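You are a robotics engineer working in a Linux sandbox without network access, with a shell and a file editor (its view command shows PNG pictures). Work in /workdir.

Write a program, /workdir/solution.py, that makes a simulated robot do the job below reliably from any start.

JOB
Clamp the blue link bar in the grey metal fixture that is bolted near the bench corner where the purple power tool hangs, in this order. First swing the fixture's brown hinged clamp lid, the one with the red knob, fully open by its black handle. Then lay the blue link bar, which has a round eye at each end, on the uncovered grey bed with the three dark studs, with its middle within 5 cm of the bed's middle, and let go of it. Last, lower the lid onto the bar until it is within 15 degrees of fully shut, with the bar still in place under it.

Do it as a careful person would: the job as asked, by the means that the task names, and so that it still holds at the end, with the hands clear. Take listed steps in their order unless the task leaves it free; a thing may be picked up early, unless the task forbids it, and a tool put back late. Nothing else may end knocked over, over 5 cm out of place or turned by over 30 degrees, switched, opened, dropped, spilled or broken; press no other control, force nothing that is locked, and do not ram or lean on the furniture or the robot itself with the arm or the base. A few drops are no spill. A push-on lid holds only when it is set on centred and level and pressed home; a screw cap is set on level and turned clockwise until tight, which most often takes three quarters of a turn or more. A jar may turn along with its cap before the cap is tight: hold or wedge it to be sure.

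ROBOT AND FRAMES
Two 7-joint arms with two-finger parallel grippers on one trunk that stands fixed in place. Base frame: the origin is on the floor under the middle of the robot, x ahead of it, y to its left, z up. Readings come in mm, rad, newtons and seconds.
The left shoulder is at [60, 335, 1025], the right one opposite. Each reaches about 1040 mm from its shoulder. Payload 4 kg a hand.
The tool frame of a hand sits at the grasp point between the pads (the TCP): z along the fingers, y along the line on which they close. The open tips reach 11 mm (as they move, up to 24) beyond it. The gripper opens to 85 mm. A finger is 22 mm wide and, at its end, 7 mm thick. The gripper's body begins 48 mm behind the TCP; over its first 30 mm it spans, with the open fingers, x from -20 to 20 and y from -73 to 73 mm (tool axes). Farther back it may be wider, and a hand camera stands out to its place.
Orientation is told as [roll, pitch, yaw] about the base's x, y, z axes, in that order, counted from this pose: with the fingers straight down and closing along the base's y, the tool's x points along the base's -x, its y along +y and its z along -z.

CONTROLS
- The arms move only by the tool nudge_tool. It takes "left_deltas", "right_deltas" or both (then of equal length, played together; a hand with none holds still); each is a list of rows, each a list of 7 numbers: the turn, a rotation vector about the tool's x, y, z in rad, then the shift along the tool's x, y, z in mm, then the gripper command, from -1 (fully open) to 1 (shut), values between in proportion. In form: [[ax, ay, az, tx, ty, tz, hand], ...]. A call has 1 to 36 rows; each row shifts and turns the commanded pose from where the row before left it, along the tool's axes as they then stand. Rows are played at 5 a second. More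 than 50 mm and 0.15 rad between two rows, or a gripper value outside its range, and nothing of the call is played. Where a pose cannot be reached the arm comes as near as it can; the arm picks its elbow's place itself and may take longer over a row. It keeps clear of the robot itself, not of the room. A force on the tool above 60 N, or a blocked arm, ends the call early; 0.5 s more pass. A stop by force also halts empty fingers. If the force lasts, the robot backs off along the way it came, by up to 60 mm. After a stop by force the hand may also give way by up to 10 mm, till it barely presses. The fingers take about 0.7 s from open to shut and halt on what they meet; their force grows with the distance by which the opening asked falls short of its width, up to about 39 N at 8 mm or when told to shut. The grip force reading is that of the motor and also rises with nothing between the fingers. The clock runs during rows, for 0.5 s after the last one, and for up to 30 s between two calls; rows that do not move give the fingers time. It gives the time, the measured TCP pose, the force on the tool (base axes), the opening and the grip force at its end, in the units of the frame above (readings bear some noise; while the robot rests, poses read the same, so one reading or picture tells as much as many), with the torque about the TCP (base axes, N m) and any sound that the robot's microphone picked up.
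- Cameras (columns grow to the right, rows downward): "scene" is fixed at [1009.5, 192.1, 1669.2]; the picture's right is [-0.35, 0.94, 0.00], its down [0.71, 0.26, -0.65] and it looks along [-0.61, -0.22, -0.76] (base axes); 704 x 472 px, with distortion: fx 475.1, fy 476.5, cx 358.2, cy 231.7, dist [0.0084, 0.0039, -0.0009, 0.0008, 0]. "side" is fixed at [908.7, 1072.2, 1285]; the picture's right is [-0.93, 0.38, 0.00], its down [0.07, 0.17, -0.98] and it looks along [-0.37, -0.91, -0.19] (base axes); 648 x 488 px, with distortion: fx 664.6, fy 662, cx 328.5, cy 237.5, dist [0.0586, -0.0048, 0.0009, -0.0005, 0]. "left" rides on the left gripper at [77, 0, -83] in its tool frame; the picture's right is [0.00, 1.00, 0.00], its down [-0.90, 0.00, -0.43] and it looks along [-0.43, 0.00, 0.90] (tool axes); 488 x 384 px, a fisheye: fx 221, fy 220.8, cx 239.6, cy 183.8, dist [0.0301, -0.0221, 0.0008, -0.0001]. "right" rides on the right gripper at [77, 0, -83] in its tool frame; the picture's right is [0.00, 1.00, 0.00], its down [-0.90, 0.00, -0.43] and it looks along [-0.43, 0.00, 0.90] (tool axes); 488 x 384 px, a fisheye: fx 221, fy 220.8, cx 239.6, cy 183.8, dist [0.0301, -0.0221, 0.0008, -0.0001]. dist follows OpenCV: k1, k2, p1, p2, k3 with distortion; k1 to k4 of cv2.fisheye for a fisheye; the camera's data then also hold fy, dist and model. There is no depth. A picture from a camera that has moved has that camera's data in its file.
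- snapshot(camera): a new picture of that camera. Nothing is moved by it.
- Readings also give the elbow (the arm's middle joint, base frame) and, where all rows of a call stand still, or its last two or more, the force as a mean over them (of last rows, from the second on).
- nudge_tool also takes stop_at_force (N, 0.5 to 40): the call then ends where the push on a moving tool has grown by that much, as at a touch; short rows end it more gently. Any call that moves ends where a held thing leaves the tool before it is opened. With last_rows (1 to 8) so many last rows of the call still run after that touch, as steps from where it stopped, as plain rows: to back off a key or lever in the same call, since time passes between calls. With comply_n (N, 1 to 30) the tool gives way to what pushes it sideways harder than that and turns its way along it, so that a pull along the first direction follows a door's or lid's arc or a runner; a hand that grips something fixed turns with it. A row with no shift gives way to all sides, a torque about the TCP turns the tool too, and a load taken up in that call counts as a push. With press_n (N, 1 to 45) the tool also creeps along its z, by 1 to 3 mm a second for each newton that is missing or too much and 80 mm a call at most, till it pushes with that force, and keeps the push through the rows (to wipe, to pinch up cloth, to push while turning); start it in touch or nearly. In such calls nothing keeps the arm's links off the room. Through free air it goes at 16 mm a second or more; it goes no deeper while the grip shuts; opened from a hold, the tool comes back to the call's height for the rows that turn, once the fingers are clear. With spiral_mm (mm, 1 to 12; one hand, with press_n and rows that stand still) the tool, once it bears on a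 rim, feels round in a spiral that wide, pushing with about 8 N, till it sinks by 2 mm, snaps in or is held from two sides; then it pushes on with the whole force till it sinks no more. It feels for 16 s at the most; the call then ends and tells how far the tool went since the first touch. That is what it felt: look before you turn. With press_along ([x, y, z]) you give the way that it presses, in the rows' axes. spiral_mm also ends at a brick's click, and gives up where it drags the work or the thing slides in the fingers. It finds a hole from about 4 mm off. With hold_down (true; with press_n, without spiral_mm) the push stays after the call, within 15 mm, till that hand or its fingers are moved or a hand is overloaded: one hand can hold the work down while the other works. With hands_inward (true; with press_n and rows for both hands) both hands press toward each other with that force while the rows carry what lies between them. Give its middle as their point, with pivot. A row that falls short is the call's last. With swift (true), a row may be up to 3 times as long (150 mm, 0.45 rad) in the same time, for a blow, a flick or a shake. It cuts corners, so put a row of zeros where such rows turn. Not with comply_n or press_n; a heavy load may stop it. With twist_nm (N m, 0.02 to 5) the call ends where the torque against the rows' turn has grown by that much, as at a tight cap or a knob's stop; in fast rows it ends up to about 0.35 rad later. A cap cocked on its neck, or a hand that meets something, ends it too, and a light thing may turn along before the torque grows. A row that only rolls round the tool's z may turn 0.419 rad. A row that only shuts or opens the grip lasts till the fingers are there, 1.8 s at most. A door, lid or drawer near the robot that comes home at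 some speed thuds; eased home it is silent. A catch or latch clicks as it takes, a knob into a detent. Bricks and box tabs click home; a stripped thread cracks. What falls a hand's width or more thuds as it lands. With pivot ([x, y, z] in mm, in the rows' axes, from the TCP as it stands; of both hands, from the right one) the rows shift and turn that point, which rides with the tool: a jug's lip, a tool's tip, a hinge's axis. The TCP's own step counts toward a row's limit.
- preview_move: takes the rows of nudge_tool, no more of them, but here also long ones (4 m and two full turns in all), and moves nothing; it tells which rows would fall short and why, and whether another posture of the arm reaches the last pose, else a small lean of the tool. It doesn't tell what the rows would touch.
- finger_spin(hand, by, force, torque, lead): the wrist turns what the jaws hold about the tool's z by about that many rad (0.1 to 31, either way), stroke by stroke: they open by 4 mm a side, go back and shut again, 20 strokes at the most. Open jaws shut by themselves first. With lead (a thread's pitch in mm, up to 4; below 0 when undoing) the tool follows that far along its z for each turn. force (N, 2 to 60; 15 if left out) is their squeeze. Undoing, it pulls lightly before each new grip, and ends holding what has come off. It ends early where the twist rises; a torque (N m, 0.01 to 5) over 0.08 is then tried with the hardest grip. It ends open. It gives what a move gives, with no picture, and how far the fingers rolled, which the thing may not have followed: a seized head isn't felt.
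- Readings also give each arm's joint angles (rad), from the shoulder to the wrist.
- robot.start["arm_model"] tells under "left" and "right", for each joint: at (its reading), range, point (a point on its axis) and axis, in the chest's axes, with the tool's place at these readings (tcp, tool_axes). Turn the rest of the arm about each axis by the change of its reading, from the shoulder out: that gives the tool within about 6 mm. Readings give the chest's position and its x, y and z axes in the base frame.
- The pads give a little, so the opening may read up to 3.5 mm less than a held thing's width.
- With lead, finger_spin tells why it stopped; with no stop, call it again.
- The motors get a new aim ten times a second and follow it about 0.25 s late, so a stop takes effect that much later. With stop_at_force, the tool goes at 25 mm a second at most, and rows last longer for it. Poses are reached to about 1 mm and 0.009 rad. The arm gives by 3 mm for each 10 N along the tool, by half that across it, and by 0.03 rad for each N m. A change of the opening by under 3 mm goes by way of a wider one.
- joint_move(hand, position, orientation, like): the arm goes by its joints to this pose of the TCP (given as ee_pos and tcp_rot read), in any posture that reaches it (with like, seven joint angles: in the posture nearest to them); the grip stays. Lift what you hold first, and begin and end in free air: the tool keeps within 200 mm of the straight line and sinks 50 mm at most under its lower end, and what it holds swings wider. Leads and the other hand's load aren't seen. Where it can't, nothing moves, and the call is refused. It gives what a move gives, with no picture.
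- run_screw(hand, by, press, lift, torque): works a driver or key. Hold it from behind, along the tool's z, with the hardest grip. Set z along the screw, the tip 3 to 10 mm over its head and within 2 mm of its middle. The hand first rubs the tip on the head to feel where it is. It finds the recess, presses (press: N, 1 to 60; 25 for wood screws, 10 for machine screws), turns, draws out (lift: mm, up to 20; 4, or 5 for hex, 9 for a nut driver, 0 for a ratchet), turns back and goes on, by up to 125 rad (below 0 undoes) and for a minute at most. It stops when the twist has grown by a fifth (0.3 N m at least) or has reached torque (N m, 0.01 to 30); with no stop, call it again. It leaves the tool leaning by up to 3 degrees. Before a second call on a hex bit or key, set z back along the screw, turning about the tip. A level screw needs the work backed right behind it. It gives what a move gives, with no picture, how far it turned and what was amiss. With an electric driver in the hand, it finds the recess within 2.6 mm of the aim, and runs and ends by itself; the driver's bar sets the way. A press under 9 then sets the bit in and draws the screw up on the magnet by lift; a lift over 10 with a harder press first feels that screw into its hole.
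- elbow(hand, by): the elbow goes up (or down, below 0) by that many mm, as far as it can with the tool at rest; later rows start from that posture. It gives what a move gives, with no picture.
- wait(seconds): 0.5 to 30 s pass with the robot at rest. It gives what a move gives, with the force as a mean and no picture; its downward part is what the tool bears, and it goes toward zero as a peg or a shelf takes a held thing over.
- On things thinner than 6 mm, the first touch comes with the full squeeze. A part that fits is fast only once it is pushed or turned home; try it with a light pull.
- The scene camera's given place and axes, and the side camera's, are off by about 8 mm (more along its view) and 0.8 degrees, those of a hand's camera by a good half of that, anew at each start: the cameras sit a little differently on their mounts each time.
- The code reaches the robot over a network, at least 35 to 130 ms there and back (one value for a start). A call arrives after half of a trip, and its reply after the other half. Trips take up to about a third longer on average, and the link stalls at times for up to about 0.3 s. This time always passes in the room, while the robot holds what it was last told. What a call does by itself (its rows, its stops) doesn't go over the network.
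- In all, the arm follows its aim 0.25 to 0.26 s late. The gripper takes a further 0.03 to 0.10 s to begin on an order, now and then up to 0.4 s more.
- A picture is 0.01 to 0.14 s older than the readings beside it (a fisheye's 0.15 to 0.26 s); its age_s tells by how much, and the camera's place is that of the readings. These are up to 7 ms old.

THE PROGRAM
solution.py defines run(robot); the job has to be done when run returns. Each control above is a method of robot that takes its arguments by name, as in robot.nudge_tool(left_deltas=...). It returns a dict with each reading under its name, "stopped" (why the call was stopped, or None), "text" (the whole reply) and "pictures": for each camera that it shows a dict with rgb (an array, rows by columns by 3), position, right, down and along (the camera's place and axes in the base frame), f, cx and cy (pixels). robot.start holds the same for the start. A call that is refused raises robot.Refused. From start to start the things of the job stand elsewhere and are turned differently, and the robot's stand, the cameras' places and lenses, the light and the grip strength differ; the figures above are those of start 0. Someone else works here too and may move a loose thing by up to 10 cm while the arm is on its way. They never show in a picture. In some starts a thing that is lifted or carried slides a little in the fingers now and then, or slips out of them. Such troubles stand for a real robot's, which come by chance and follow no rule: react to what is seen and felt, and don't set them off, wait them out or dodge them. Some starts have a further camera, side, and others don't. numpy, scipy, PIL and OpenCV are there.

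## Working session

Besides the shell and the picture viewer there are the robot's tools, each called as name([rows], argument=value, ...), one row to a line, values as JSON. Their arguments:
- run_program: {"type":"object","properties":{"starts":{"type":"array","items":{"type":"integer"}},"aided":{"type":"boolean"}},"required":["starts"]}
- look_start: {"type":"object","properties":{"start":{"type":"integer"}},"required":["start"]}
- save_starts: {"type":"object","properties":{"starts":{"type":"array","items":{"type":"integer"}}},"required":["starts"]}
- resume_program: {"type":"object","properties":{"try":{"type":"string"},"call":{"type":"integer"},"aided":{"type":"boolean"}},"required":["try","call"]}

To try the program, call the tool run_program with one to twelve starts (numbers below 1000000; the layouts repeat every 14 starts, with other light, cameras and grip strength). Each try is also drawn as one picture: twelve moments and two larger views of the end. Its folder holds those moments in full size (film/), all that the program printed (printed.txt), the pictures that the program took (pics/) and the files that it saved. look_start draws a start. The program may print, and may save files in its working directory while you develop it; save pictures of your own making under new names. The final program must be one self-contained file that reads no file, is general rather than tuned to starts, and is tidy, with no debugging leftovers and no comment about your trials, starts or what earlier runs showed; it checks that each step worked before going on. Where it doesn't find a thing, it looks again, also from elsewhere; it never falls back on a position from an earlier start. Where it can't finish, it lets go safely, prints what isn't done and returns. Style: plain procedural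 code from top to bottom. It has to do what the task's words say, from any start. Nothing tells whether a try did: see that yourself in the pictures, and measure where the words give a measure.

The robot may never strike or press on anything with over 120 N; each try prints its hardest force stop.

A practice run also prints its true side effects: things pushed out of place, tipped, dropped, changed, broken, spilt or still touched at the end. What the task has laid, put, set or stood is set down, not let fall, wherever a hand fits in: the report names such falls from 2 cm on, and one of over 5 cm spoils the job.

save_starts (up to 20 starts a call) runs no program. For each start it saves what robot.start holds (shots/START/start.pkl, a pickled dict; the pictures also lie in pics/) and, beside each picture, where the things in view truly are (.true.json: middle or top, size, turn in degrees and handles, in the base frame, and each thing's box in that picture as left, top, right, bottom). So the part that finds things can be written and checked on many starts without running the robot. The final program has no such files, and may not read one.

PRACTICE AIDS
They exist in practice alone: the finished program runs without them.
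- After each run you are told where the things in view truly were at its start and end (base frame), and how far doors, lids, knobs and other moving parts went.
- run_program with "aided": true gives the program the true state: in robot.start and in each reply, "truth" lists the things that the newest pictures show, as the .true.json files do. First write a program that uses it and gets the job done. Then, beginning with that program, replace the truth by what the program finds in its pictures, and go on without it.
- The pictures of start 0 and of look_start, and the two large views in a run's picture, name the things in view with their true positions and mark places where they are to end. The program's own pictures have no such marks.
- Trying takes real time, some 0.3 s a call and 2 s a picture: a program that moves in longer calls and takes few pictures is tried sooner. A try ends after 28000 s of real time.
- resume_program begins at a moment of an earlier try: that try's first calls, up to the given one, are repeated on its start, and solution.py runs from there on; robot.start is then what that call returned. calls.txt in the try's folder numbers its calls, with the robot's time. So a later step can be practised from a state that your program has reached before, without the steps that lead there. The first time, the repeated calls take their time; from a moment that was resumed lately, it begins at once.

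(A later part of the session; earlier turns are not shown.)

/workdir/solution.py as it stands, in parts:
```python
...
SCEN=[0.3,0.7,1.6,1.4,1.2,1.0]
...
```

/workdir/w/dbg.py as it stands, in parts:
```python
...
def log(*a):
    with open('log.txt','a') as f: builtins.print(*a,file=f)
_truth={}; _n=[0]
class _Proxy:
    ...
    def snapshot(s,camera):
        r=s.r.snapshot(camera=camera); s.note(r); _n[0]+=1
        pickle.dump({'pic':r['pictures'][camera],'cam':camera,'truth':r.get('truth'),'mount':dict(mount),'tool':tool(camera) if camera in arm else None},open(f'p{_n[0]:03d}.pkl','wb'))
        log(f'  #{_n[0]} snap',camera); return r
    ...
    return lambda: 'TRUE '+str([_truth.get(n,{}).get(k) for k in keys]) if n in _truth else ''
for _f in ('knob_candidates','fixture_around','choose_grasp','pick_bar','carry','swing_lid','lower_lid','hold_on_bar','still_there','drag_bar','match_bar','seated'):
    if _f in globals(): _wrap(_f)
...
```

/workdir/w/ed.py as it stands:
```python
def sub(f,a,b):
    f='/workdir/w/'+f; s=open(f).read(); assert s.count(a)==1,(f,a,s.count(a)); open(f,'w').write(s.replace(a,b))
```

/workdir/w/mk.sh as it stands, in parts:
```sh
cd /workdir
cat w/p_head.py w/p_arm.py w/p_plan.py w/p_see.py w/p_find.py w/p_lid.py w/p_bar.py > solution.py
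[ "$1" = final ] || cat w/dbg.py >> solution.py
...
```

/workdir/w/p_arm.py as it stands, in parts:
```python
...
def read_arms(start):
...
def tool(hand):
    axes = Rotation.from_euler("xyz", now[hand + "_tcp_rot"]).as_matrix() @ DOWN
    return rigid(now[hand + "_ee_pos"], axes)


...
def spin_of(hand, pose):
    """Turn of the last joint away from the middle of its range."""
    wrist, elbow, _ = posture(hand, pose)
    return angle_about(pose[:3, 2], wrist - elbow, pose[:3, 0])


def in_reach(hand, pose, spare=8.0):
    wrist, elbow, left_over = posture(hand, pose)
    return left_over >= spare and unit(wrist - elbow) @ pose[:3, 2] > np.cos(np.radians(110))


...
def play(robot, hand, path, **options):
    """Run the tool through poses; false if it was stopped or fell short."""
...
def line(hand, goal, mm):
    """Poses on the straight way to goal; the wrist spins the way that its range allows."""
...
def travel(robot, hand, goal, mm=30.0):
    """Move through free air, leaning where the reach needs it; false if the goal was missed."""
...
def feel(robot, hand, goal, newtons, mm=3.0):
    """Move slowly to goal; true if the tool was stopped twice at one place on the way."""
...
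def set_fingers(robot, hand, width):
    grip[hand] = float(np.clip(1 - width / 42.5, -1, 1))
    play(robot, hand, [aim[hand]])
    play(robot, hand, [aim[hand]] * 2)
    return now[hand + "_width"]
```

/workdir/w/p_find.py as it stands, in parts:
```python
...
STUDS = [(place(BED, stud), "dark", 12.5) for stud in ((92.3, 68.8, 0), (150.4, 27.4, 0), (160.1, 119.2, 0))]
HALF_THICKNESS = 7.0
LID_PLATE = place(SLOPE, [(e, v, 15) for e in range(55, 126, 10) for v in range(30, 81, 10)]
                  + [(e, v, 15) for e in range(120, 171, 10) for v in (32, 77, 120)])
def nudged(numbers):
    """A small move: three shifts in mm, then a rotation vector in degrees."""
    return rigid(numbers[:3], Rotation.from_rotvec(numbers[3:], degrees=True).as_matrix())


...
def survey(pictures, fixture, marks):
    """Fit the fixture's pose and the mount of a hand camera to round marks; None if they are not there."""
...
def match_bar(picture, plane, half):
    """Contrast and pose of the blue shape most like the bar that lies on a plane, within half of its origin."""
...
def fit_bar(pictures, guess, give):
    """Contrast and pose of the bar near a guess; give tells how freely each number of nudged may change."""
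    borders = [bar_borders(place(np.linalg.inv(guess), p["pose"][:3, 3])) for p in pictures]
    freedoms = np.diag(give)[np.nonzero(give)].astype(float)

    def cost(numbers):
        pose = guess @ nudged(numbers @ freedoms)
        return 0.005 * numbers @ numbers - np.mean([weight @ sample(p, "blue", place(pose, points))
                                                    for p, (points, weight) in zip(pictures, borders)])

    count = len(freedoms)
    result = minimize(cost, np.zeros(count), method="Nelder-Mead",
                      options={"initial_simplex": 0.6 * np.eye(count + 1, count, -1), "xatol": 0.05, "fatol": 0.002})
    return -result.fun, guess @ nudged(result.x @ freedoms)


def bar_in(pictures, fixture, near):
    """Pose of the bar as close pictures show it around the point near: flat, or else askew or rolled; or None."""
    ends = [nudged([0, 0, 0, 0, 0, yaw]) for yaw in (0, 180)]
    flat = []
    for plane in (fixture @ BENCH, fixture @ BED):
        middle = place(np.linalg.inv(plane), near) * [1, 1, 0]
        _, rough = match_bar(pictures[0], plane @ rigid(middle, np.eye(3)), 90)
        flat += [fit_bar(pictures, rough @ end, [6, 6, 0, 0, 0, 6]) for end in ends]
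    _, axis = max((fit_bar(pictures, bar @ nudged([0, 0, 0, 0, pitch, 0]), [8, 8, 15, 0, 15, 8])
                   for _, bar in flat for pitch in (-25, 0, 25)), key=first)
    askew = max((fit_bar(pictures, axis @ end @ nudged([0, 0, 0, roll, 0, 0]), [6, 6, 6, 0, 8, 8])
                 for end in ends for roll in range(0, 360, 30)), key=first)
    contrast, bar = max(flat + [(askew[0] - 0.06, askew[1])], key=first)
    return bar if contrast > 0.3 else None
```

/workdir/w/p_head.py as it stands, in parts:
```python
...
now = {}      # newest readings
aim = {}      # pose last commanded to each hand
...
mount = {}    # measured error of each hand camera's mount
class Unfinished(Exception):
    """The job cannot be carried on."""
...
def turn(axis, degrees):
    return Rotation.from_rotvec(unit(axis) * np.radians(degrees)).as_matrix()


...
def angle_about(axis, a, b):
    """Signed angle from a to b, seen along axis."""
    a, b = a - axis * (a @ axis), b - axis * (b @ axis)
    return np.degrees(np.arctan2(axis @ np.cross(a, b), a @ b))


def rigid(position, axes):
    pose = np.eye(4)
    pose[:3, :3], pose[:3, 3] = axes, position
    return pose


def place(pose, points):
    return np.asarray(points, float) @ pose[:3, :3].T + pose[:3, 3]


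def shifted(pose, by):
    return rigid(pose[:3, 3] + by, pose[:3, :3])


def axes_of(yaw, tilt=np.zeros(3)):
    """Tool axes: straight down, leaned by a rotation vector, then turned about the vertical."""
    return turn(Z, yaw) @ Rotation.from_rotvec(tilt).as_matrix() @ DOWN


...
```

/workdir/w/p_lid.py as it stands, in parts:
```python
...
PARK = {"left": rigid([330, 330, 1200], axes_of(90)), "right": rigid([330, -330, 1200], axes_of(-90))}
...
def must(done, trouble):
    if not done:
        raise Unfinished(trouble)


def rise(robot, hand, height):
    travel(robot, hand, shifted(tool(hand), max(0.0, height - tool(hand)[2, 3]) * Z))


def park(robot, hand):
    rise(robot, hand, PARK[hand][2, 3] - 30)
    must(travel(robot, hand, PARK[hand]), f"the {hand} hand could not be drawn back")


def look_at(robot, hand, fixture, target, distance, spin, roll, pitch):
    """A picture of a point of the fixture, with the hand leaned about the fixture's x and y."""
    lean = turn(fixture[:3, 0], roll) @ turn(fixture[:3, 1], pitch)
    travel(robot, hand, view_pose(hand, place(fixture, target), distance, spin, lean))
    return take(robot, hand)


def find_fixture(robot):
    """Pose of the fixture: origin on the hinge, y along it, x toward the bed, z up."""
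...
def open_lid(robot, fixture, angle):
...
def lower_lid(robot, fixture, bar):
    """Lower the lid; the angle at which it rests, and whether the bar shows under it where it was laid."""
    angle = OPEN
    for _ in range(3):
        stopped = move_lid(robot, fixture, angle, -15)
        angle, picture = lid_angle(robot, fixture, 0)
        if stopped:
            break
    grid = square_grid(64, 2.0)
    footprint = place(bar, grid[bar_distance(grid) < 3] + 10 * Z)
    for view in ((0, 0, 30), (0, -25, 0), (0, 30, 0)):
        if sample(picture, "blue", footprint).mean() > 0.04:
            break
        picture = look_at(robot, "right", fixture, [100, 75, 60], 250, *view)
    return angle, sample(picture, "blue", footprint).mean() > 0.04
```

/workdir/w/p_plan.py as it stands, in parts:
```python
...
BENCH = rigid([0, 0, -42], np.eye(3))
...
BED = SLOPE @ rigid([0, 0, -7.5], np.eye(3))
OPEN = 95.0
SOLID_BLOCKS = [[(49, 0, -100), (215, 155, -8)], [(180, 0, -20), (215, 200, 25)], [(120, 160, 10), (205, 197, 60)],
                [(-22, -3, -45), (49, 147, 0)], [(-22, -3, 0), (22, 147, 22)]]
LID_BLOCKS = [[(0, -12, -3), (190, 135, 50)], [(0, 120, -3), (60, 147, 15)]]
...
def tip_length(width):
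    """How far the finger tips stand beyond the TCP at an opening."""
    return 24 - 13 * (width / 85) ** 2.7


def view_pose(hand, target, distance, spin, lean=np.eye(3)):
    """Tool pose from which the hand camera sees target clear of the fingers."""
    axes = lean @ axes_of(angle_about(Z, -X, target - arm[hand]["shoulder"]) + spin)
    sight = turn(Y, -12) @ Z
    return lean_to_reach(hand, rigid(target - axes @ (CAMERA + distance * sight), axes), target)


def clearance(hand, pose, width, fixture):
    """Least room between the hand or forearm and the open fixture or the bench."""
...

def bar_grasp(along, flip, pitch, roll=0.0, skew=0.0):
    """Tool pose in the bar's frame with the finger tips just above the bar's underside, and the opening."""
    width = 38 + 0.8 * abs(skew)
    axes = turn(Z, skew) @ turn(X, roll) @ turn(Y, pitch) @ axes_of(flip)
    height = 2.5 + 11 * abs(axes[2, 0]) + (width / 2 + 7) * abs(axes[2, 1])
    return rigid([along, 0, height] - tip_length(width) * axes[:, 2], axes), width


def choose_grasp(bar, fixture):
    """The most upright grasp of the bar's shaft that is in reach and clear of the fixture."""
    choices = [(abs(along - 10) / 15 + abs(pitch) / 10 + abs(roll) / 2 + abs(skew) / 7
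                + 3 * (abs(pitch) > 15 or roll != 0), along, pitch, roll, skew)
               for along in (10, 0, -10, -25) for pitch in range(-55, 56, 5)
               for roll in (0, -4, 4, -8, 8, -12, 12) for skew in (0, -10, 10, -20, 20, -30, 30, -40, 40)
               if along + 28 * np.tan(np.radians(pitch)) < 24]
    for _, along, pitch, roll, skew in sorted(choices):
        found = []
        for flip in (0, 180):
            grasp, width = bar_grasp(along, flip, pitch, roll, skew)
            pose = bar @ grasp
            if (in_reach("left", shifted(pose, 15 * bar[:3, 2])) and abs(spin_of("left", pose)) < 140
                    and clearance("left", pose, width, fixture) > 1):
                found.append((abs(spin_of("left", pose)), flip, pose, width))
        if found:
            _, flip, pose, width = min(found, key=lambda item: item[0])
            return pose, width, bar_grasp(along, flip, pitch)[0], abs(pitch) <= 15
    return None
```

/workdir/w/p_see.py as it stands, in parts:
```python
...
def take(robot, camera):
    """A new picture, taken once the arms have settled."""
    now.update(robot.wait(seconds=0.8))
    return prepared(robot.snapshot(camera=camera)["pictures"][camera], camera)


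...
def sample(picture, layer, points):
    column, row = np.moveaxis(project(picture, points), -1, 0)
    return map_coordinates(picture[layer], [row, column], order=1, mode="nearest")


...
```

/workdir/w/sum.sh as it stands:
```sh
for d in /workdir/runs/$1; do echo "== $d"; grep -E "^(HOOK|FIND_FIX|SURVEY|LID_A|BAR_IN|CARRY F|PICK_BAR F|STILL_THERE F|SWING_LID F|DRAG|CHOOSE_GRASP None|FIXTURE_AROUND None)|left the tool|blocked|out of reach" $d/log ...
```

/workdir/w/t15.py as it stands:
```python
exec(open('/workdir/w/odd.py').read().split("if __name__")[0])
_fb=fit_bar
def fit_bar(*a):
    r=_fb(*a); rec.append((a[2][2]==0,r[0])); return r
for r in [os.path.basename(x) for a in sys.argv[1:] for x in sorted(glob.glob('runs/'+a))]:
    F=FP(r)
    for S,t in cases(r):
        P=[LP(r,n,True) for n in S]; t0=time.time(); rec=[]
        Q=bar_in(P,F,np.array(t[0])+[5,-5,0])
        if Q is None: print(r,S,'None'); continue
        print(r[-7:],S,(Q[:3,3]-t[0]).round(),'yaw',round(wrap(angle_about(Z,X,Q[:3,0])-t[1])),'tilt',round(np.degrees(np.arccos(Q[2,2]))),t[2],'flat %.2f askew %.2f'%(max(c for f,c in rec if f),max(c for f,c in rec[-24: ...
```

View /workdir/start0/pics/000_scene.png

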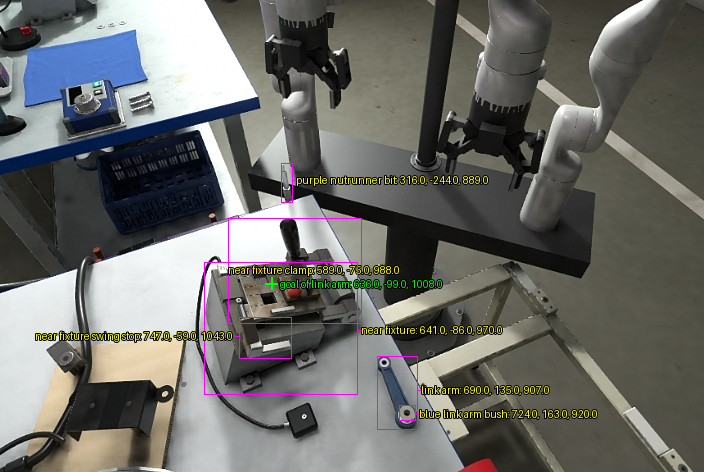

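```bash
cd /workdir; ls runs/008_start114 runs/008_start114/film | head -80; cat runs/008_start114/printed.txt; cat runs/008_start102/log.txt | cut -c1-200 | head -150
```

```text
runs/008_start114:
calls.txt
film
film.png
log.txt
p005.pkl
p007.pkl
p009.pkl
p011.pkl
p013.pkl
p038.pkl
p043.pkl
p045.pkl
p047.pkl
p049.pkl
p050.pkl
p051.pkl
p053.pkl
p055.pkl
p059.pkl
p061.pkl
p065.pkl
p068.pkl
p075.pkl
p077.pkl
p079.pkl
p083.pkl
p085.pkl
p089.pkl
p092.pkl
p100.pkl
p102.pkl
p104.pkl
p108.pkl
p110.pkl
p114.pkl
p117.pkl
p124.pkl
p131.pkl
p133.pkl
p135.pkl
p162.pkl
pics
printed.txt
solution.py

runs/008_start114/film:
00_0s.png
01_21s.png
02_38s.png
03_56s.png
04_74s.png
05_86s.png
06_100s.png
07_119s.png
08_142s.png
09_168s.png
10_198s.png
11_231s.png
Done: the lid rests on the bar, about 2 degrees from fully shut.
  #1 l1 t0.8 p[320.6, 196.8, 1222.9] F[-0.5, 0.1, 0.9] w85.2 j153  
  #2 l13 t3.9 p[329.8, 330.0, 1200.4] F[0.4, -0.6, -0.4] w85.2 j88  
  #3 r2 t4.9 p[419.8, -186.2, 1200.5] F[0.2, 0.3, 0.3] w85.4 j152  
KNOB_CANDIDATES ([566.7, 17.0, 1014.0]) 
  #4 r8 t7.3 p[559.7, -18.6, 1198.9] F[-0.3, -0.2, 0.4] w85.4 j89  
  #5 snap right
FIXTURE_AROUND [[436.8, 9.3, 943.3] yaw-50.0 tilt0.0] 
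  #6 r2 t8.6 p[537.2, -31.7, 1164.2] F[-0.3, 1.0, -0.7] w85.4 j88  
  #7 snap right
  #8 r13 t11.9 p[513.2, -39.8, 1163.8] F[-0.2, -0.2, 0.1] w85.4 j3  
  #9 snap right
  #10 r14 t15.3 p[478.4, 51.1, 1146.6] F[-0.4, -0.6, 0.3] w85.4 j-98  
  #11 snap right
  #12 r6 t17.4 p[530.2, -21.9, 1168.6] F[0.4, 0.6, 0.2] w85.4 j-83  
  #13 snap right
SURVEY [[436.3, 0.1, 944.9] yaw-45.8 tilt0.0] {'right': ([1.5, 0.8, -11.9], [-0.34, -0.13, -0.03])}
FIND_FIXTURE [[436.3, 0.1, 944.9] yaw-45.8 tilt0.0]F[0.0, 0.0, 0.0] TRUE [[435.0, -1.0, 942.0]]
  #14 r1 t18.7 p[80.9, 51.9, 223.7] F[0.1, -0.2, -0.4] w60.8 j-83  
  #15 r2 t19.6 p[80.9, 51.9, 223.7] F[-0.6, 0.1, 0.5] w60.8 j-83  
  #16 r1 t20.4 p[80.9, 51.9, 223.7] F[0.0, 0.0, -0.1] w60.8 j-83  
  #17 r29 t26.8 p[31.6, 3.5, 201.4] F[0.5, -0.9, -0.5] w60.8 j100  
  #18 r2 t27.7 p[32.1, 3.5, 155.9] F[-0.3, -0.8, 0.0] w60.8 j103  
  #19 r13 t30.9 p[52.4, 4.1, 99.3] F[0.2, 1.1, 0.5] w60.8 j109 8 
  #20 r1 t32.1 p[51.6, 3.2, 99.4] F[-1.9, -1.4, 0.1] w29.1 j109  
  #21 r2 t33.0 p[51.5, 3.2, 99.3] F[-1.7, -2.3, 0.5] w29.1 j109  
  #22 r4 t34.5 p[38.7, 3.1, 104.0] F[5.8, -11.2, -5.4] w29.1 j104 25 
  #23 r4 t36.0 p[16.1, 2.5, 109.7] F[4.2, -10.1, -3.9] w29.1 j96 25 
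  #24 r4 t37.5 p[-8.0, 2.6, 110.6] F[5.0, -10.9, 0.3] w29.1 j87 25 
  #25 r4 t39.0 p[-31.3, 2.3, 106.8] F[4.1, -7.9, 6.3] w29.1 j77 25 
  #26 r4 t40.5 p[-53.6, 1.9, 97.8] F[3.1, -9.2, 4.9] w29.1 j67 25 
  #27 r4 t41.9 p[-73.9, 1.7, 84.3] F[-0.4, -8.7, 5.6] w29.1 j58 25 
  #28 r4 t43.4 p[-90.6, 1.4, 66.3] F[0.1, -5.6, 7.3] w29.1 j52 25 
  #29 r12 t46.4 p[-101.2, 1.2, 50.3] F[0.0, -2.4, 8.4] w29.1 j48 11 
  #30 r12 t49.4 p[-106.8, 1.2, 37.7] F[0.0, -1.4, 14.0] w29.1 j46 11 
  #31 r12 t51.1 p[-106.5, 1.2, 36.5] F[2.0, 0.2, -1.5] w29.1 j45 11 ['stopped in row 6 (right hand): the force on the tool changed by as much as was asked; the commanded pose now l']
  #32 r12 t52.9 p[-106.4, 1.2, 35.9] F[0.5, -0.1, 2.4] w29.1 j45 11 ['stopped in row 6 (right hand): the force on the tool changed by as much as was asked; the commanded pose now l']
SWING_LID True 
  #33 r1 t54.0 p[-107.0, 0.1, 35.6] F[0.5, 0.4, -0.7] w59.6 j45  
  #34 r2 t55.0 p[-107.0, 0.1, 35.7] F[-0.6, 0.3, -1.0] w59.6 j45  
  #35 r3 t56.2 p[-128.1, 1.0, 94.8] F[-0.2, 0.1, -0.2] w59.6 j48  
  #36 r5 t57.7 p[-128.6, -1.3, 211.4] F[0.1, 0.2, 1.2] w59.6 j40  
  #37 r7 t59.7 p[-122.4, 39.3, 250.8] F[-1.0, 0.6, -0.6] w59.6 j72  
  #38 snap right
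LID_ANGLE (98, pic) TRUE [95.0]
  #39 r1 t60.7 p[-122.1, 39.3, 251.2] F[0.3, -0.2, 0.5] w59.6 j72  
  #40 r15 t64.3 p[161.6, -306.6, 256.2] F[0.6, 0.1, -0.2] w59.6 j88  
  #41 l11 t67.0 p[0.1, 120.6, 272.0] F[-0.3, -0.2, 0.6] w85.2 j64  
  #42 l7 t69.0 p[90.6, 50.8, 175.4] F[-0.5, -0.2, -0.3] w85.2 j83  
  #43 snap left
  #44 l15 t72.8 p[57.8, 66.1, 124.6] F[0.2, -0.7, -0.7] w85.2 j11  
  #45 snap left
  #46 l13 t76.3 p[99.6, -3.7, 158.1] F[-0.3, 0.5, -0.2] w85.2 j-89  
  #47 snap left
  #48 l7 t78.6 p[101.3, 105.7, 174.3] F[0.6, 0.1, 0.3] w85.2 j-78  
  #49 snap left
SURVEY [[435.4, -2.3, 943.1] yaw-44.6 tilt0.0]F[1.0, -2.0, -2.0] {'right': ([1.5, 0.8, -11.9], [-0.34, -0.13, -0.03]), 'left': ([-2.7, 2.1, -3.4], [-0.13, 0.05, 0.06])}
  #50 snap left
MATCH_BAR (0.10, [[897.0, -95.6, 901.1] yaw129.4 tilt0.0]F[390.0, 263.0, -44.0]) 
MATCH_BAR (0.04, [[567.9, -147.2, 1006.5] yaw91.6 tilt20.0]F[197.0, -8.0, 62.0]) 
MATCH_BAR (0.27, [[416.6, 61.2, 901.1] yaw51.4 tilt0.0]F[-58.0, 29.0, -44.0]) 
  #51 snap scene
MATCH_BAR (0.63, [[618.1, 182.7, 901.1] yaw-164.6 tilt0.0]F[-4.0, 258.0, -44.0]) 
MATCH_BAR (0.05, [[531.0, -88.3, 981.9] yaw-51.0 tilt20.0]F[129.0, 6.0, 37.0]) 
MATCH_BAR (0.28, [[304.2, -49.8, 901.1] yaw-128.6 tilt0.0]F[-56.0, -129.0, -44.0]) 
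  #52 l11 t82.1 p[-32.3, 292.7, 95.1] F[-0.2, 0.6, -1.1] w85.2 j15  
  #53 snap left
  #54 l4 t83.7 p[-28.4, 231.7, 98.2] F[-0.6, -0.5, -0.4] w85.2 j8  
  #55 snap left
MATCH_BAR (0.73, [[609.7, 165.7, 901.1] yaw21.4 tilt0.0]F[2.0, 240.0, -44.0]) 
FIT_BAR (0.75, [[610.5, 165.6, 901.1] yaw22.9 tilt0.0]F[3.0, 240.0, -44.0]) 
FIT_BAR (0.77, [[611.1, 165.8, 903.0] yaw22.8 tilt2.8]F[3.0, 241.0, -42.0]) 
FIT_BAR (0.39, [[609.6, 165.0, 901.1] yaw-163.1 tilt0.0]F[3.0, 239.0, -44.0]) 
FIT_BAR (0.39, [[609.4, 164.8, 901.4] yaw-163.3 tilt1.2]F[3.0, 239.0, -43.0]) 
MATCH_BAR (0.64, [[626.3, 171.8, 940.0] yaw22.7 tilt20.0]F[9.0, 256.0, -5.0]) 
FIT_BAR (0.26, [[625.7, 169.3, 940.5] yaw21.8 tilt20.0]F[11.0, 254.0, -4.0]) 
FIT_BAR (0.56, [[612.0, 163.7, 903.6] yaw22.7 tilt18.6]F[5.0, 240.0, -41.0]) 
FIT_BAR (0.23, [[624.3, 169.8, 940.0] yaw-153.6 tilt20.0]F[9.0, 253.0, -5.0]) 
FIT_BAR (0.27, [[619.1, 166.2, 920.9] yaw-152.1 tilt19.9]F[8.0, 247.0, -24.0]) 
BAR_IN [[610.5, 165.6, 901.1] yaw22.9 tilt0.0]F[3.0, 240.0, -44.0] TRUE [[609.0, 167.0, 907.0], 23.0, 0]
CHOOSE_GRASP ([[619.7, 169.5, 926.1] yaw22.9 tilt0.0]F[6.0, 250.0, -19.0], 38.00, [[10.0, 0.0, 25.0] yaw-0.0 tilt0.0]F[-297.0, -306.0, -920.0], True) 
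  #56 l1 t85.6 p[-28.2, 231.7, 97.8] F[0.5, 0.0, 0.1] w38.4 j8  
  #57 l2 t86.5 p[-28.2, 231.7, 97.8] F[-0.1, 0.7, -0.1] w38.4 j8  
  #58 l6 t88.3 p[7.2, 248.2, 50.7] F[0.1, 0.3, -0.4] w38.4 j-25  
  #59 snap left
FIT_BAR (0.77, [[610.4, 166.4, 900.8] yaw22.7 tilt0.0]F[2.0, 241.0, -44.0]) 
STILL_THERE True 
  #60 l4 t89.8 p[6.2, 249.7, 2.5] F[0.1, -0.7, 0.1] w38.4 j-23  
  #61 snap left
FIT_BAR (0.71, [[611.3, 166.6, 899.9] yaw22.9 tilt0.0]F[3.0, 242.0, -45.0]) 
STILL_THERE True 
  #62 l12 t92.8 p[6.7, 251.1, -22.2] F[-0.9, -0.5, 0.4] w38.4 j-23 4 ['stopped in row 11 (left hand): the force on the tool changed by as much as was asked; the commanded pose now l']
  #63 l3 t93.9 p[6.6, 250.8, -22.2] F[-1.3, -0.3, 1.6] w38.4 j-23 4 ['stopped in row 3 (left hand): the force on the tool changed by as much as was asked; the commanded pose now li']
  #64 l1 t94.7 p[6.7, 251.2, -19.0] F[-0.6, -0.9, -0.7] w38.4 j-23  
  #65 snap left
FIT_BAR (0.66, [[611.0, 167.2, 899.5] yaw22.7 tilt0.0]F[2.0, 242.0, -45.0]) 
STILL_THERE True 
  #66 l1 t96.0 p[6.7, 251.2, -19.3] F[0.4, 0.1, 1.0] w21.1 j-23  
  #67 l2 t97.0 p[6.7, 251.2, -19.3] F[0.3, -0.5, -1.0] w21.1 j-23  
PICK_BAR True 
  #68 snap left
FIT_BAR (0.65, [[612.2, 166.7, 901.3] yaw22.3 tilt2.8]F[3.0, 242.0, -44.0]) 
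HOLD_ON_BAR [[10.8, 0.2, 23.8] yaw0.4 tilt2.8]F[-297.0, -305.0, -921.0] 
  #69 l2 t98.1 p[6.8, 249.1, 4.7] F[-0.5, -0.4, -1.6] w21.1 j-24  
  #70 l1 t98.9 p[7.2, 258.2, 5.0] F[-0.1, 0.4, -0.4] w21.1 j-24  
  #71 l5 t100.4 p[39.4, 284.7, 4.7] F[0.4, 0.4, -0.5] w21.1 j-46  
  #72 l5 t102.0 p[36.5, 269.5, 74.0] F[0.0, 0.1, -0.1] w21.1 j-35  
  #73 l10 t104.7 p[53.6, 134.6, 73.6] F[-1.1, 0.5, -1.8] w21.1 j-48  
  #74 l5 t106.3 p[101.3, 89.9, 76.8] F[0.5, 0.5, -1.0] w21.1 j-56  
CARRY True 
  #75 snap left
FIT_BAR (0.67, [[569.6, -23.5, 999.3] yaw44.9 tilt20.3]F[110.0, 79.0, 54.0]) 
HOLD_ON_BAR [[10.7, 0.1, 24.1] yaw0.7 tilt2.3]F[-297.0, -305.0, -921.0] 
  #76 l1 t107.1 p[99.8, 90.7, 80.7] F[0.2, 0.3, -1.0] w21.1 j-57  
CARRY True 
  #77 l36 t110.0 p[107.8, 90.4, 57.4] F[0.7, 0.6, 0.6] w21.1 j-55 6 ['stopped in row 11 (left hand): the force on the tool changed by as much as was asked; the commanded pose now l']
  #78 l36 t111.2 p[107.8, 90.6, 57.6] F[-0.2, -0.3, 0.6] w21.1 j-55 6 ['stopped in row 3 (left hand): the force on the tool changed by as much as was asked; the commanded pose now li']
  #79 l1 t112.1 p[107.5, 91.4, 57.5] F[-0.6, 0.3, 0.3] w32.0 j-55  
  #80 l2 t113.1 p[107.5, 91.4, 57.6] F[0.5, -0.4, 0.0] w32.0 j-55  
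  #81 l6 t114.8 p[93.3, 89.7, 95.2] F[1.2, -1.1, -0.2] w32.0 j-57  
  #82 snap left
MATCH_BAR (0.14, [[631.9, 0.4, 901.1] yaw15.4 tilt0.0]F[136.0, 140.0, -44.0]) 
MATCH_BAR (0.73, [[568.2, -23.9, 975.1] yaw45.4 tilt20.0]F[109.0, 78.0, 30.0]) 
MATCH_BAR (0.57, [[537.8, -92.1, 901.1] yaw-140.6 tilt0.0]F[137.0, 8.0, -44.0]) 
  #83 l12 t118.2 p[71.4, 120.8, 163.5] F[-0.6, -0.9, -0.7] w32.0 j12  
  #84 snap left
  #85 l4 t119.8 p[82.2, 59.0, 170.9] F[0.2, 0.5, 0.2] w32.0 j5  
  #86 snap left
MATCH_BAR (0.63, [[517.5, -49.6, 901.1] yaw-128.6 tilt0.0]F[92.0, 23.0, -44.0]) 
FIT_BAR (0.32, [[517.7, -48.3, 901.1] yaw-129.0 tilt0.0]F[91.0, 25.0, -44.0]) 
FIT_BAR (0.32, [[521.9, -46.9, 910.0] yaw-130.7 tilt4.7]F[93.0, 29.0, -35.0]) 
FIT_BAR (0.26, [[521.6, -52.4, 901.1] yaw52.0 tilt0.0]F[97.0, 25.0, -44.0]) 
FIT_BAR (0.28, [[527.4, -49.9, 914.5] yaw49.8 tilt5.7]F[99.0, 30.0, -30.0]) 
MATCH_BAR (0.69, [[569.5, -27.9, 976.4] yaw-140.3 tilt20.0]F[113.0, 76.0, 32.0]) 
FIT_BAR (0.51, [[568.1, -26.1, 975.6] yaw-140.9 tilt20.0]F[111.0, 76.0, 31.0]) 
FIT_BAR (0.53, [[568.1, -26.9, 978.5] yaw-142.0 tilt21.8]F[111.0, 76.0, 34.0]) 
FIT_BAR (0.76, [[568.9, -25.6, 975.7] yaw43.9 tilt20.0]F[111.0, 77.0, 31.0]) 
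FIT_BAR (0.77, [[568.6, -25.6, 974.2] yaw43.9 tilt20.0]F[111.0, 77.0, 29.0]) 
BAR_IN [[568.9, -25.6, 975.7] yaw43.9 tilt20.0]F[111.0, 77.0, 31.0] TRUE [[567.0, -22.0, 982.0], 44.0, 21]
  #87 l3 t121.4 p[82.4, 60.4, 237.1] F[0.3, 0.0, -0.9] w32.0 j4  
  #88 l1 t122.2 p[82.2, 60.6, 236.9] F[1.0, -0.8, -0.3] w32.0 j4  
  #89 l14 t125.7 p[-313.2, 155.1, 256.7] F[-0.1, -0.1, 0.1] w32.0 j86  
  #90 r1 t126.5 p[161.3, -305.9, 256.1] F[0.3, -0.7, -1.3] w59.6 j88  
  #91 r2 t127.4 p[161.3, -305.9, 256.1] F[0.3, 0.1, -1.2] w59.6 j88  
  #92 r1 t128.2 p[161.3, -305.9, 256.1] F[-0.1, -0.6, 0.1] w59.6 j88  
  #93 r15 t131.9 p[-124.5, 3.2, 198.2] F[-0.7, 0.5, 0.4] w59.6 j54  
  #94 r4 t133.2 p[-123.4, 5.2, 102.2] F[0.1, -0.5, -0.1] w59.6 j53  
  #95 r13 t136.4 p[-103.4, 4.7, 43.9] F[0.1, -0.6, 0.4] w59.6 j47 8 
  #96 r1 t137.6 p[-103.9, 1.1, 44.1] F[-5.3, -6.9, 1.2] w29.5 j47  
  #97 r2 t138.5 p[-103.9, 1.1, 44.2] F[-6.4, -7.4, 3.2] w29.5 j47  
  #98 r4 t140.0 p[-97.2, 1.3, 57.2] F[-8.3, 0.5, -9.6] w29.5 j52 25 
```

```bash
cd /workdir; cp -r w /tmp/w_backup_1; cat > /tmp/e.py <<'EOF'
exec(open('/workdir/w/ed.py').read())
sub('p_plan.py','OPEN = 95.0\n','OPEN = 95.0\nHALF_THICKNESS = 7.0\n')
sub('p_find.py','HALF_THICKNESS = 7.0\n','')
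sub('p_plan.py','''def bar_grasp(along, flip, pitch, roll=0.0, skew=0.0):
    """Tool pose in the bar's frame with the finger tips just above the bar's underside, and the opening."""''',
'''def lying(bar, rolls=(0, 90, 180, 270)):
    """The bar's frame, rolled about its length by the quarter turn that points its z up the most."""
    return max((bar @ rigid([0, 0, 0], turn(X, roll)) for roll in rolls), key=lambda pose: pose[2, 2])


def bar_grasp(along, flip, pitch, roll=0.0, skew=0.0):
    """Tool pose in the frame of the lying bar with the finger tips just above its underside, and the opening."""''')
sub('p_plan.py','height = 2.5 + 11','height = 2.5 - HALF_THICKNESS + 11')
sub('p_plan.py','''for roll in (0, -4, 4, -8, 8, -12, 12) for skew in (0, -10, 10, -20, 20, -30, 30, -40, 40)''',
'''for roll in (0, -4, 4, -8, 8, -12, 12, -20, 20, -30, 30) for skew in range(-40, 41, 10)''')
sub('p_plan.py','''            _, flip, pose, width = min(found, key=lambda item: item[0])
            return pose, width, bar_grasp(along, flip, pitch)[0], abs(pitch) <= 15''',
'''            _, flip, pose, width = min(found, key=first)
            return pose, width, bar_grasp(along, flip, pitch)[0]''')
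sub('p_plan.py','''"""The most upright grasp of the bar's shaft that is in reach and clear of the fixture."""''',
'''"""The most upright grasp of the shaft in reach and clear of the fixture: pose, opening and squared hold."""''')
sub('p_find.py','''    freedoms = np.diag(give)[np.nonzero(give)].astype(float)

    def cost(numbers):
        pose = guess @ nudged(numbers @ freedoms)
        return 0.005 * numbers @ numbers - np.mean([weight @ sample(p, "blue", place(pose, points))
                                                    for p, (points, weight) in zip(pictures, borders)])
''','''    freedoms = np.diag(give)[np.nonzero(give)].astype(float)
    frame = lying(guess)
    rolled = np.linalg.inv(frame) @ guess

    def cost(numbers):
        pose = frame @ nudged(numbers @ freedoms) @ rolled
        return 0.005 * numbers @ numbers - np.mean([weight @ sample(p, "blue", place(pose, points))
                                                    for p, (points, weight) in zip(pictures, borders)])
''')
sub('p_find.py','return -result.fun, guess @ nudged(result.x @ freedoms)','return -result.fun, frame @ nudged(result.x @ freedoms) @ rolled')
sub('p_find.py','askew[0] - 0.06','askew[0] - 0.09')
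sub('p_lid.py','+ 10 * Z)','+ 3 * Z)')
EOF
python3 /tmp/e.py
cat > w/p_bar.py <<'EOF'


# ---------------------------------------------------------------- the bar, moved by the left hand

BED_MIDDLE = np.array([116.0, 76.0, HALF_THICKNESS])
BY_THE_FIXTURE = np.array([45.0, 280.0, 32.0])
CROSSWISE = turn(Z, 90)
GATE = BED @ rigid([78, 262, 42], CROSSWISE)
OVER_EDGE = BED @ rigid([78, 128, 42], CROSSWISE)
OVER_BED = BED @ rigid([122, 84, 32], CROSSWISE)


def reach_over(robot, goal, fixture):
    """Take the left hand to goal, over the top of the fixture where the straight way is not clear."""
    rooms = [clearance("left", pose, now["left_width"], fixture) for pose in line("left", goal, 12)]
    if min(rooms) < min(15, rooms[0] - 1, rooms[-1] - 1):
        rise(robot, "left", fixture[2, 3] + 230)
        travel(robot, "left", shifted(goal, max(0.0, fixture[2, 3] + 230 - goal[2, 3]) * Z))
    return travel(robot, "left", goal)


def look_down(robot, fixture, target, nearest, roll=0, pitch=0):
    """A picture of a point from the left hand, taken from as near as the fixture leaves room for."""
    for distance in range(nearest, 500, 20):
        pose = view_pose("left", target, distance, 0, turn(fixture[:3, 0], roll) @ turn(fixture[:3, 1], pitch))
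        if clearance("left", pose, now["left_width"], fixture) > 25:
            break
    reach_over(robot, pose, fixture)
    return take(robot, "left")


def find_bed(robot, fixture):
    """The fixture's pose as the left hand sees it, going by the three uncovered studs."""
    travel(robot, "left", rigid(place(fixture, [0, 120, 270]), PARK["left"][:3, :3]))
    for farther in (0, 40):
        pictures = [look_at(robot, "left", fixture, place(BED, [125, 72, 0]), distance + farther, *view)
                    for distance, *view in ((230, -90, 20, -10), (190, 0, 0, -15),
                                            (230, 90, 20, -10), (230, 90, -25, -10))]
        seen = survey(pictures, fixture, STUDS)
        if seen is not None:
            return seen
    raise Unfinished("the bed with its three studs was not seen")


def find_bar(robot, fixture):
    """Pose of the bar: looked for from where the hand is, from the scene camera, then from along the bench."""
    areas = [(fixture @ plane @ rigid([x, y, 0], np.eye(3)), half)
             for plane, x, y, half in ((BENCH, 180, 390, 250), (BED, 116, 76, 90), (BENCH, 70, -30, 130))]
    for source in ("left", "scene", (60, 300), (80, 520), (110, 80), (280, 380), (80, -60)):
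        if isinstance(source, str):
            picture = take(robot, source)
        else:
            picture = look_down(robot, fixture, place(fixture @ BENCH, [*source, 0]), 340)
        contrast, rough = max((match_bar(picture, *area) for area in areas), key=first)
        if contrast > 0.35:
            near = rough[:3, 3]
            pictures = [look_down(robot, fixture, near, 230, *lean) for lean in ((-20, 5), (10, 5), (-10, -20))]
            bar = bar_in(pictures, fixture, near)
            if bar is not None:
                return bar
    raise Unfinished("the bar was not found")


def still_there(robot, bar):
    contrast, seen = fit_bar([take(robot, "left")], bar, [5, 5, 1, 0, 0, 5])
    ends = [[-50, 0, 0], [50, 0, 0]]
    return contrast > 0.3 and np.linalg.norm(place(seen, ends) - place(bar, ends), axis=1).max() < 6


def holding():
    return 8 < now["left_width"] < 30


def pick_bar(robot, fixture, bar, pose, width, hold):
    """Close the fingers on the bar at pose; the tool's pose in its frame, or None if it moved or was missed."""
    up = lying(bar)[:3, 2]
    set_fingers(robot, "left", width)
    if not (reach_over(robot, shifted(pose, 70 * up), fixture) and still_there(robot, bar)
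            and travel(robot, "left", shifted(pose, 22 * up), 12) and still_there(robot, bar)):
        return None
    if feel(robot, "left", shifted(pose, -12 * up), 4):
        # The tips reach farther as they close.
        back = 2 - (pose[:3, 2] @ up) * (tip_length(20) - tip_length(width))
        play(robot, "left", [shifted(aim["left"], back * up)])
    higher = (tool("left")[:3, 3] - pose[:3, 3]) @ up
    if higher > 9 or not still_there(robot, bar):
        return None
    # The shaft is wider than it is thick, so the opening tells which of its faces the pads have squared.
    squared = lying(bar, (0, 180) if set_fingers(robot, "left", 0) > 15.7 else (90, 270))
    return np.linalg.inv(bar) @ squared @ shifted(hold, higher * Z) if holding() else None


def hold_on_bar(robot, expected):
    """The tool's pose in the frame of the held bar, as the hand camera shows it."""
    contrast, bar = fit_bar([take(robot, "left")], tool("left") @ np.linalg.inv(expected), [8, 1, 2, 0, 3, 1])
    return np.linalg.inv(bar) @ tool("left") if contrast > 0.3 else expected


def carry(robot, hold, poses, mm=20.0):
    """Lead the held bar through poses; false if it is lost or meets something."""
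    return all(travel(robot, "left", pose @ hold, mm) and holding() for pose in poses)


def let_go(robot, up):
    """Open the left hand and draw it back; a thing that it holds is first lowered until it rests."""
    if holding():
        feel(robot, "left", shifted(tool("left"), -150 * up), 6)
        lower_finger = (16 - now["left_width"] / 2) * abs(tool("left")[:3, 1] @ up)
        play(robot, "left", [shifted(aim["left"], lower_finger * up)])
    set_fingers(robot, "left", max(32.0, now["left_width"]))
    travel(robot, "left", shifted(tool("left"), -40 * tool("left")[:3, 2]), 8)


def lift_off(fixture, bar, height):
    """Poses that take the lying bar off the fixture, or out from beside it, and whether it lay beside it."""
    _, y, z = place(np.linalg.inv(fixture), bar[:3, 3])
    if y < 150:
        return [shifted(bar, 30 * bar[:3, 2]), shifted(bar, max(30, height - z) * Z)], False
    return [shifted(bar, 25 * Z), shifted(bar, 25 * Z + max(0, 255 - y) * fixture[:3, 1])], True


def bring_bar(robot, fixture, hold):
    """Carry the bar, held upright, low over the bench and set it down on the bed."""
    way, beside = lift_off(fixture, tool("left") @ np.linalg.inv(hold), 65)
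    if beside:
        way += [fixture @ pose for pose in (BENCH @ rigid(BY_THE_FIXTURE, CROSSWISE), GATE, OVER_EDGE)]
    if carry(robot, hold, way + [fixture @ OVER_BED]):
        carry(robot, hold_on_bar(robot, hold), [fixture @ OVER_BED], 8)
    let_go(robot, (fixture @ BED)[:3, 2])


def ready_bar(robot, fixture, hold):
    """Set the held bar down beside the fixture for an upright grasp, rolled toward lying flat."""
    bar = tool("left") @ np.linalg.inv(hold)
    held = lying(bar)
    hold = np.linalg.inv(held) @ tool("left")
    roll = np.clip(angle_about(bar[:3, 0], bar[:3, 2], held[:3, 2]), -48, 48) if abs(hold[0, 2]) < 0.4 else 0
    goal = max((fixture @ BENCH @ rigid(BY_THE_FIXTURE + 8 * Z, turn(Z, yaw) @ turn(X, roll))
                for yaw in (0, 90, 180, 270)), key=lambda pose: (pose @ hold)[:3, 2] @ fixture[:3, 0])
    way, beside = lift_off(fixture, held, 100)
    if not beside:
        way += [rigid(place(fixture, [*BY_THE_FIXTURE[:2], z]), held[:3, :3]) for z in (100, 25)]
    carry(robot, hold, way + [goal])
    let_go(robot, Z)


def drag_bar(robot, fixture, bar):
    """Draw a bar that lies too near the fixture away from it under the closed finger tips."""
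    choices = []
    for along, yaw, roll in product((0, -25, 20), range(0, 360, 30), (0, -15, -30)):
        axes = turn(fixture[:3, 0], roll) @ axes_of(yaw)
        pose = rigid(place(bar, [along, 0, HALF_THICKNESS]) - tip_length(0) * axes[:, 2], axes)
        if in_reach("left", shifted(pose, 50 * Z)) and abs(spin_of("left", pose)) < 140:
            room = min(clearance("left", shifted(pose, height * Z), 0, fixture) for height in (0, 25, 50))
            choices.append((min(room, 10) - abs(along) / 10 - abs(roll) / 5, room, pose))
    _, room, pose = max(choices, key=first, default=(0, -1, None))
    must(room > 0, "the hand cannot get at the bar")
    set_fingers(robot, "left", 0)
    if reach_over(robot, shifted(pose, 30 * Z), fixture) and feel(robot, "left", shifted(pose, -12 * Z), 4):
        play(robot, "left", line("left", shifted(tool("left"), 60 * fixture[:3, 1]), 4), press_n=7)
    rise(robot, "left", tool("left")[2, 3] + 50)
    set_fingers(robot, "left", 40)


def lay_bar(robot, fixture):
    """Get the bar to lie flat on the middle of the bed; its pose there."""
    for _ in range(16):
        bar = find_bar(robot, fixture)
        on_bed = np.linalg.inv(fixture @ BED) @ bar
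        if np.linalg.norm(on_bed[:3, 3] - BED_MIDDLE) < 25 and on_bed[2, 3] < 14 and on_bed[2, 2] > 0.98:
            return bar
        grasp = choose_grasp(lying(bar), fixture)
        if grasp is None:
            drag_bar(robot, fixture, lying(bar))
            continue
        hold = pick_bar(robot, fixture, bar, *grasp)
        if hold is None:
            set_fingers(robot, "left", grasp[1])
            travel(robot, "left", shifted(tool("left"), 40 * lying(bar)[:3, 2]), 12)
        elif hold[2, 2] < np.cos(np.radians(163)):
            bring_bar(robot, fixture, hold_on_bar(robot, hold))
        else:
            ready_bar(robot, fixture, hold_on_bar(robot, hold))
    raise Unfinished("the bar did not come to lie on the bed")


# ---------------------------------------------------------------- the job

def run(robot):
    now.update(robot.start)
    mount.clear()
    read_arms(robot.start)
    steps = ["opening the lid", "laying the bar on the bed", "lowering the lid onto the bar"]
    done = 0
    try:
        park(robot, "left")
        rise(robot, "right", 1200)
        fixture, angle = find_fixture(robot), 0
        for _ in range(3):
            done = 0
            open_lid(robot, fixture, angle)
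            done = 1
            bar = lay_bar(robot, find_bed(robot, fixture))
            park(robot, "left")
            done = 2
            angle, bar_in_place = lower_lid(robot, fixture, bar)
            if angle <= 12 and bar_in_place:
                park(robot, "right")
                print(f"Done: the lid rests on the bar, about {angle} degrees from fully shut.")
                return
        raise Unfinished("the lid did not come to rest on the bar")
    except (Unfinished, robot.Refused) as trouble:
        print(f"Not done: {', '.join(steps[done:])} ({trouble}).")
        let_go(robot, Z)
        set_fingers(robot, "right", 60)
        for hand in PARK:
            rise(robot, hand, PARK[hand][2, 3])
EOF
cat > w/hook.py <<'EOF'

# ==== TEST HOOK: release the bar at chosen points, then let the program recover
_lay=lay_bar
def lay_bar(robot,fixture):
    bar=_lay(robot,fixture)
    bench,bed=fixture@BENCH,fixture@BED
    for sc in SCEN:
        try:
            hold=pick_bar(robot,fixture,bar,*choose_grasp(bar,fixture))
            if hold is None: log('HOOK no pick'); let_go(robot,Z); bar=_lay(robot,fixture); continue
            hold=hold_on_bar(robot,hold)
            path=[fixture@p for p in (OVER_BED,OVER_EDGE,GATE)]
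            if np.isscalar(sc):
                k=int(sc); f=sc-k
                way=path[:k+1]+[shifted(path[k],f*(path[k+1][:3,3]-path[k][:3,3]))]
            else:
                way=path+[bench@rigid([45,280,sc[3]],turn(Z,sc[2])),bench@rigid([sc[0],sc[1],sc[3]],turn(Z,sc[2]))]
            ok=carry(robot,hold,way)
            set_fingers(robot,'left',40)
            robot.snapshot(camera='scene')
            t=_truth['link arm']
            log('HOOK drop',sc,ok,place(np.linalg.inv(fixture),way[-1][:3,3]).round(),'->',place(np.linalg.inv(fixture),t['centre']).round(),t['yaw']+45,t['tilt'])
            travel(robot,'left',shifted(tool('left'),40*bed[:3,2]),8)
            bar=_lay(robot,fixture); log('HOOK recovered')
        except Unfinished as e:
            log('HOOK FAILED',e); raise
    return bar
EOF
sed -i 's/round(np.degrees(np.arccos(Q\[2,2\])))/round(np.degrees(np.arccos(min(1,Q[2,2]))))/' w/t15.py
sed -i "s/,'match_bar','seated')/,'ready_bar')/" w/dbg.py
sed -i 's/PICK_BAR F/PICK_BAR N|READY/' w/sum.sh
bash w/mk.sh; python3 w/t15.py '008_*' '009_*' 2>&1 | cut -c1-130
```

```text
tart102 [53, 55] [ 2. -1.  0.] yaw 0 tilt 0 0 flat 0.76 askew 0.77 2.8
tart102 [84, 86] [ 0. -2. -1.] yaw 0 tilt 20 21 flat 0.80 askew 0.82 1.9
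tart104 [52, 54] [-0. -2.  0.] yaw 0 tilt 0 0 flat 0.61 askew 0.64 1.9
tart104 [83, 85] [-1. -2.  0.] yaw 0 tilt 20 21 flat 0.83 askew 0.83 1.9
tart106 [53, 55] [ 1. -2.  0.] yaw 0 tilt 0 0 flat 0.72 askew 0.73 1.9
tart106 [84, 86] [-0. -2.  0.] yaw 0 tilt 20 21 flat 0.83 askew 0.83 1.8
tart107 [52, 54] [ 0. -2.  0.] yaw 0 tilt 0 0 flat 0.61 askew 0.62 1.8
tart107 [83, 85] [-1. -1. -0.] yaw 0 tilt 20 21 flat 0.82 askew 0.84 2.1
tart107 [156, 158] [-1. -1. -0.] yaw 0 tilt 20 21 flat 0.84 askew 0.84 1.9
tart107 [229, 231] [-1. -1. -0.] yaw 0 tilt 20 21 flat 0.80 askew 0.83 1.9
tart111 [52, 54] [1. 1. 0.] yaw 0 tilt 0 0 flat 0.65 askew 0.65 1.8
tart111 [83, 85] [ 1. -0. -0.] yaw 0 tilt 20 21 flat 0.81 askew 0.82 1.9
tart114 [53, 55] [ 1. -1.  0.] yaw 0 tilt 0 0 flat 0.56 askew 0.58 2.3
tart114 [77, 79] [0. 0. 0.] yaw 0 tilt 0 0 flat 0.56 askew 0.58 2.1
tart114 [102, 104] [1. 1. 0.] yaw -1 tilt 0 0 flat 0.58 askew 0.59 2.1
tart114 [133, 135] [ 0.  1. -1.] yaw 0 tilt 20 21 flat 0.80 askew 0.81 2.0
tart106 [52, 55] [ 1. -2.  0.] yaw 0 tilt 0 0 flat 0.65 askew 0.69 2.4
tart106 [84, 86] [-3. -2. -1.] yaw -1 tilt 20 21 flat 0.71 askew 0.77 2.3
tart106 [109, 111] [-1. -0.  1.] yaw -1 tilt 25 28 flat 0.63 askew 0.75 2.5
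tart106 [121, 123] [ 1. -0.  8.] yaw 0 tilt 27 28 flat 0.51 askew 0.83 2.3
tart106 [147, 149] [-3. -2. -0.] yaw 0 tilt 20 21 flat 0.74 askew 0.80 2.2
tart106 [171, 173] [-2. -1.  3.] yaw -1 tilt 109 106 flat 0.45 askew 0.67 2.1
tart106 [186, 188] [ -9.  -1. -25.] yaw 3 tilt 120 90 flat 0.33 askew 0.69 2.6
tart106 [218, 220] [-0.  1.  4.] yaw 1 tilt 72 69 flat 0.40 askew 0.71 2.1
tart106 [231, 233] [-2. -1.  4.] yaw 0 tilt 71 69 flat 0.35 askew 0.72 2.1
tart106 [244, 246] [1. 0. 7.] yaw 1 tilt 72 69 flat 0.40 askew 0.74 2.2
tart106 [257, 259] [-2. -1.  3.] yaw 0 tilt 70 69 flat 0.37 askew 0.75 2.1
tart106 [270, 272] [-2. -1.  1.] yaw 0 tilt 71 69 flat 0.41 askew 0.70 2.2
```

```bash
cd /workdir; (echo "SCEN=[0.3,0.7,1.6,1.4,1.2,1.0]"; cat w/hook.py) >> solution.py; python3 -c "import solution"; rm -rf __pycache__
```

```text
(no output)
```

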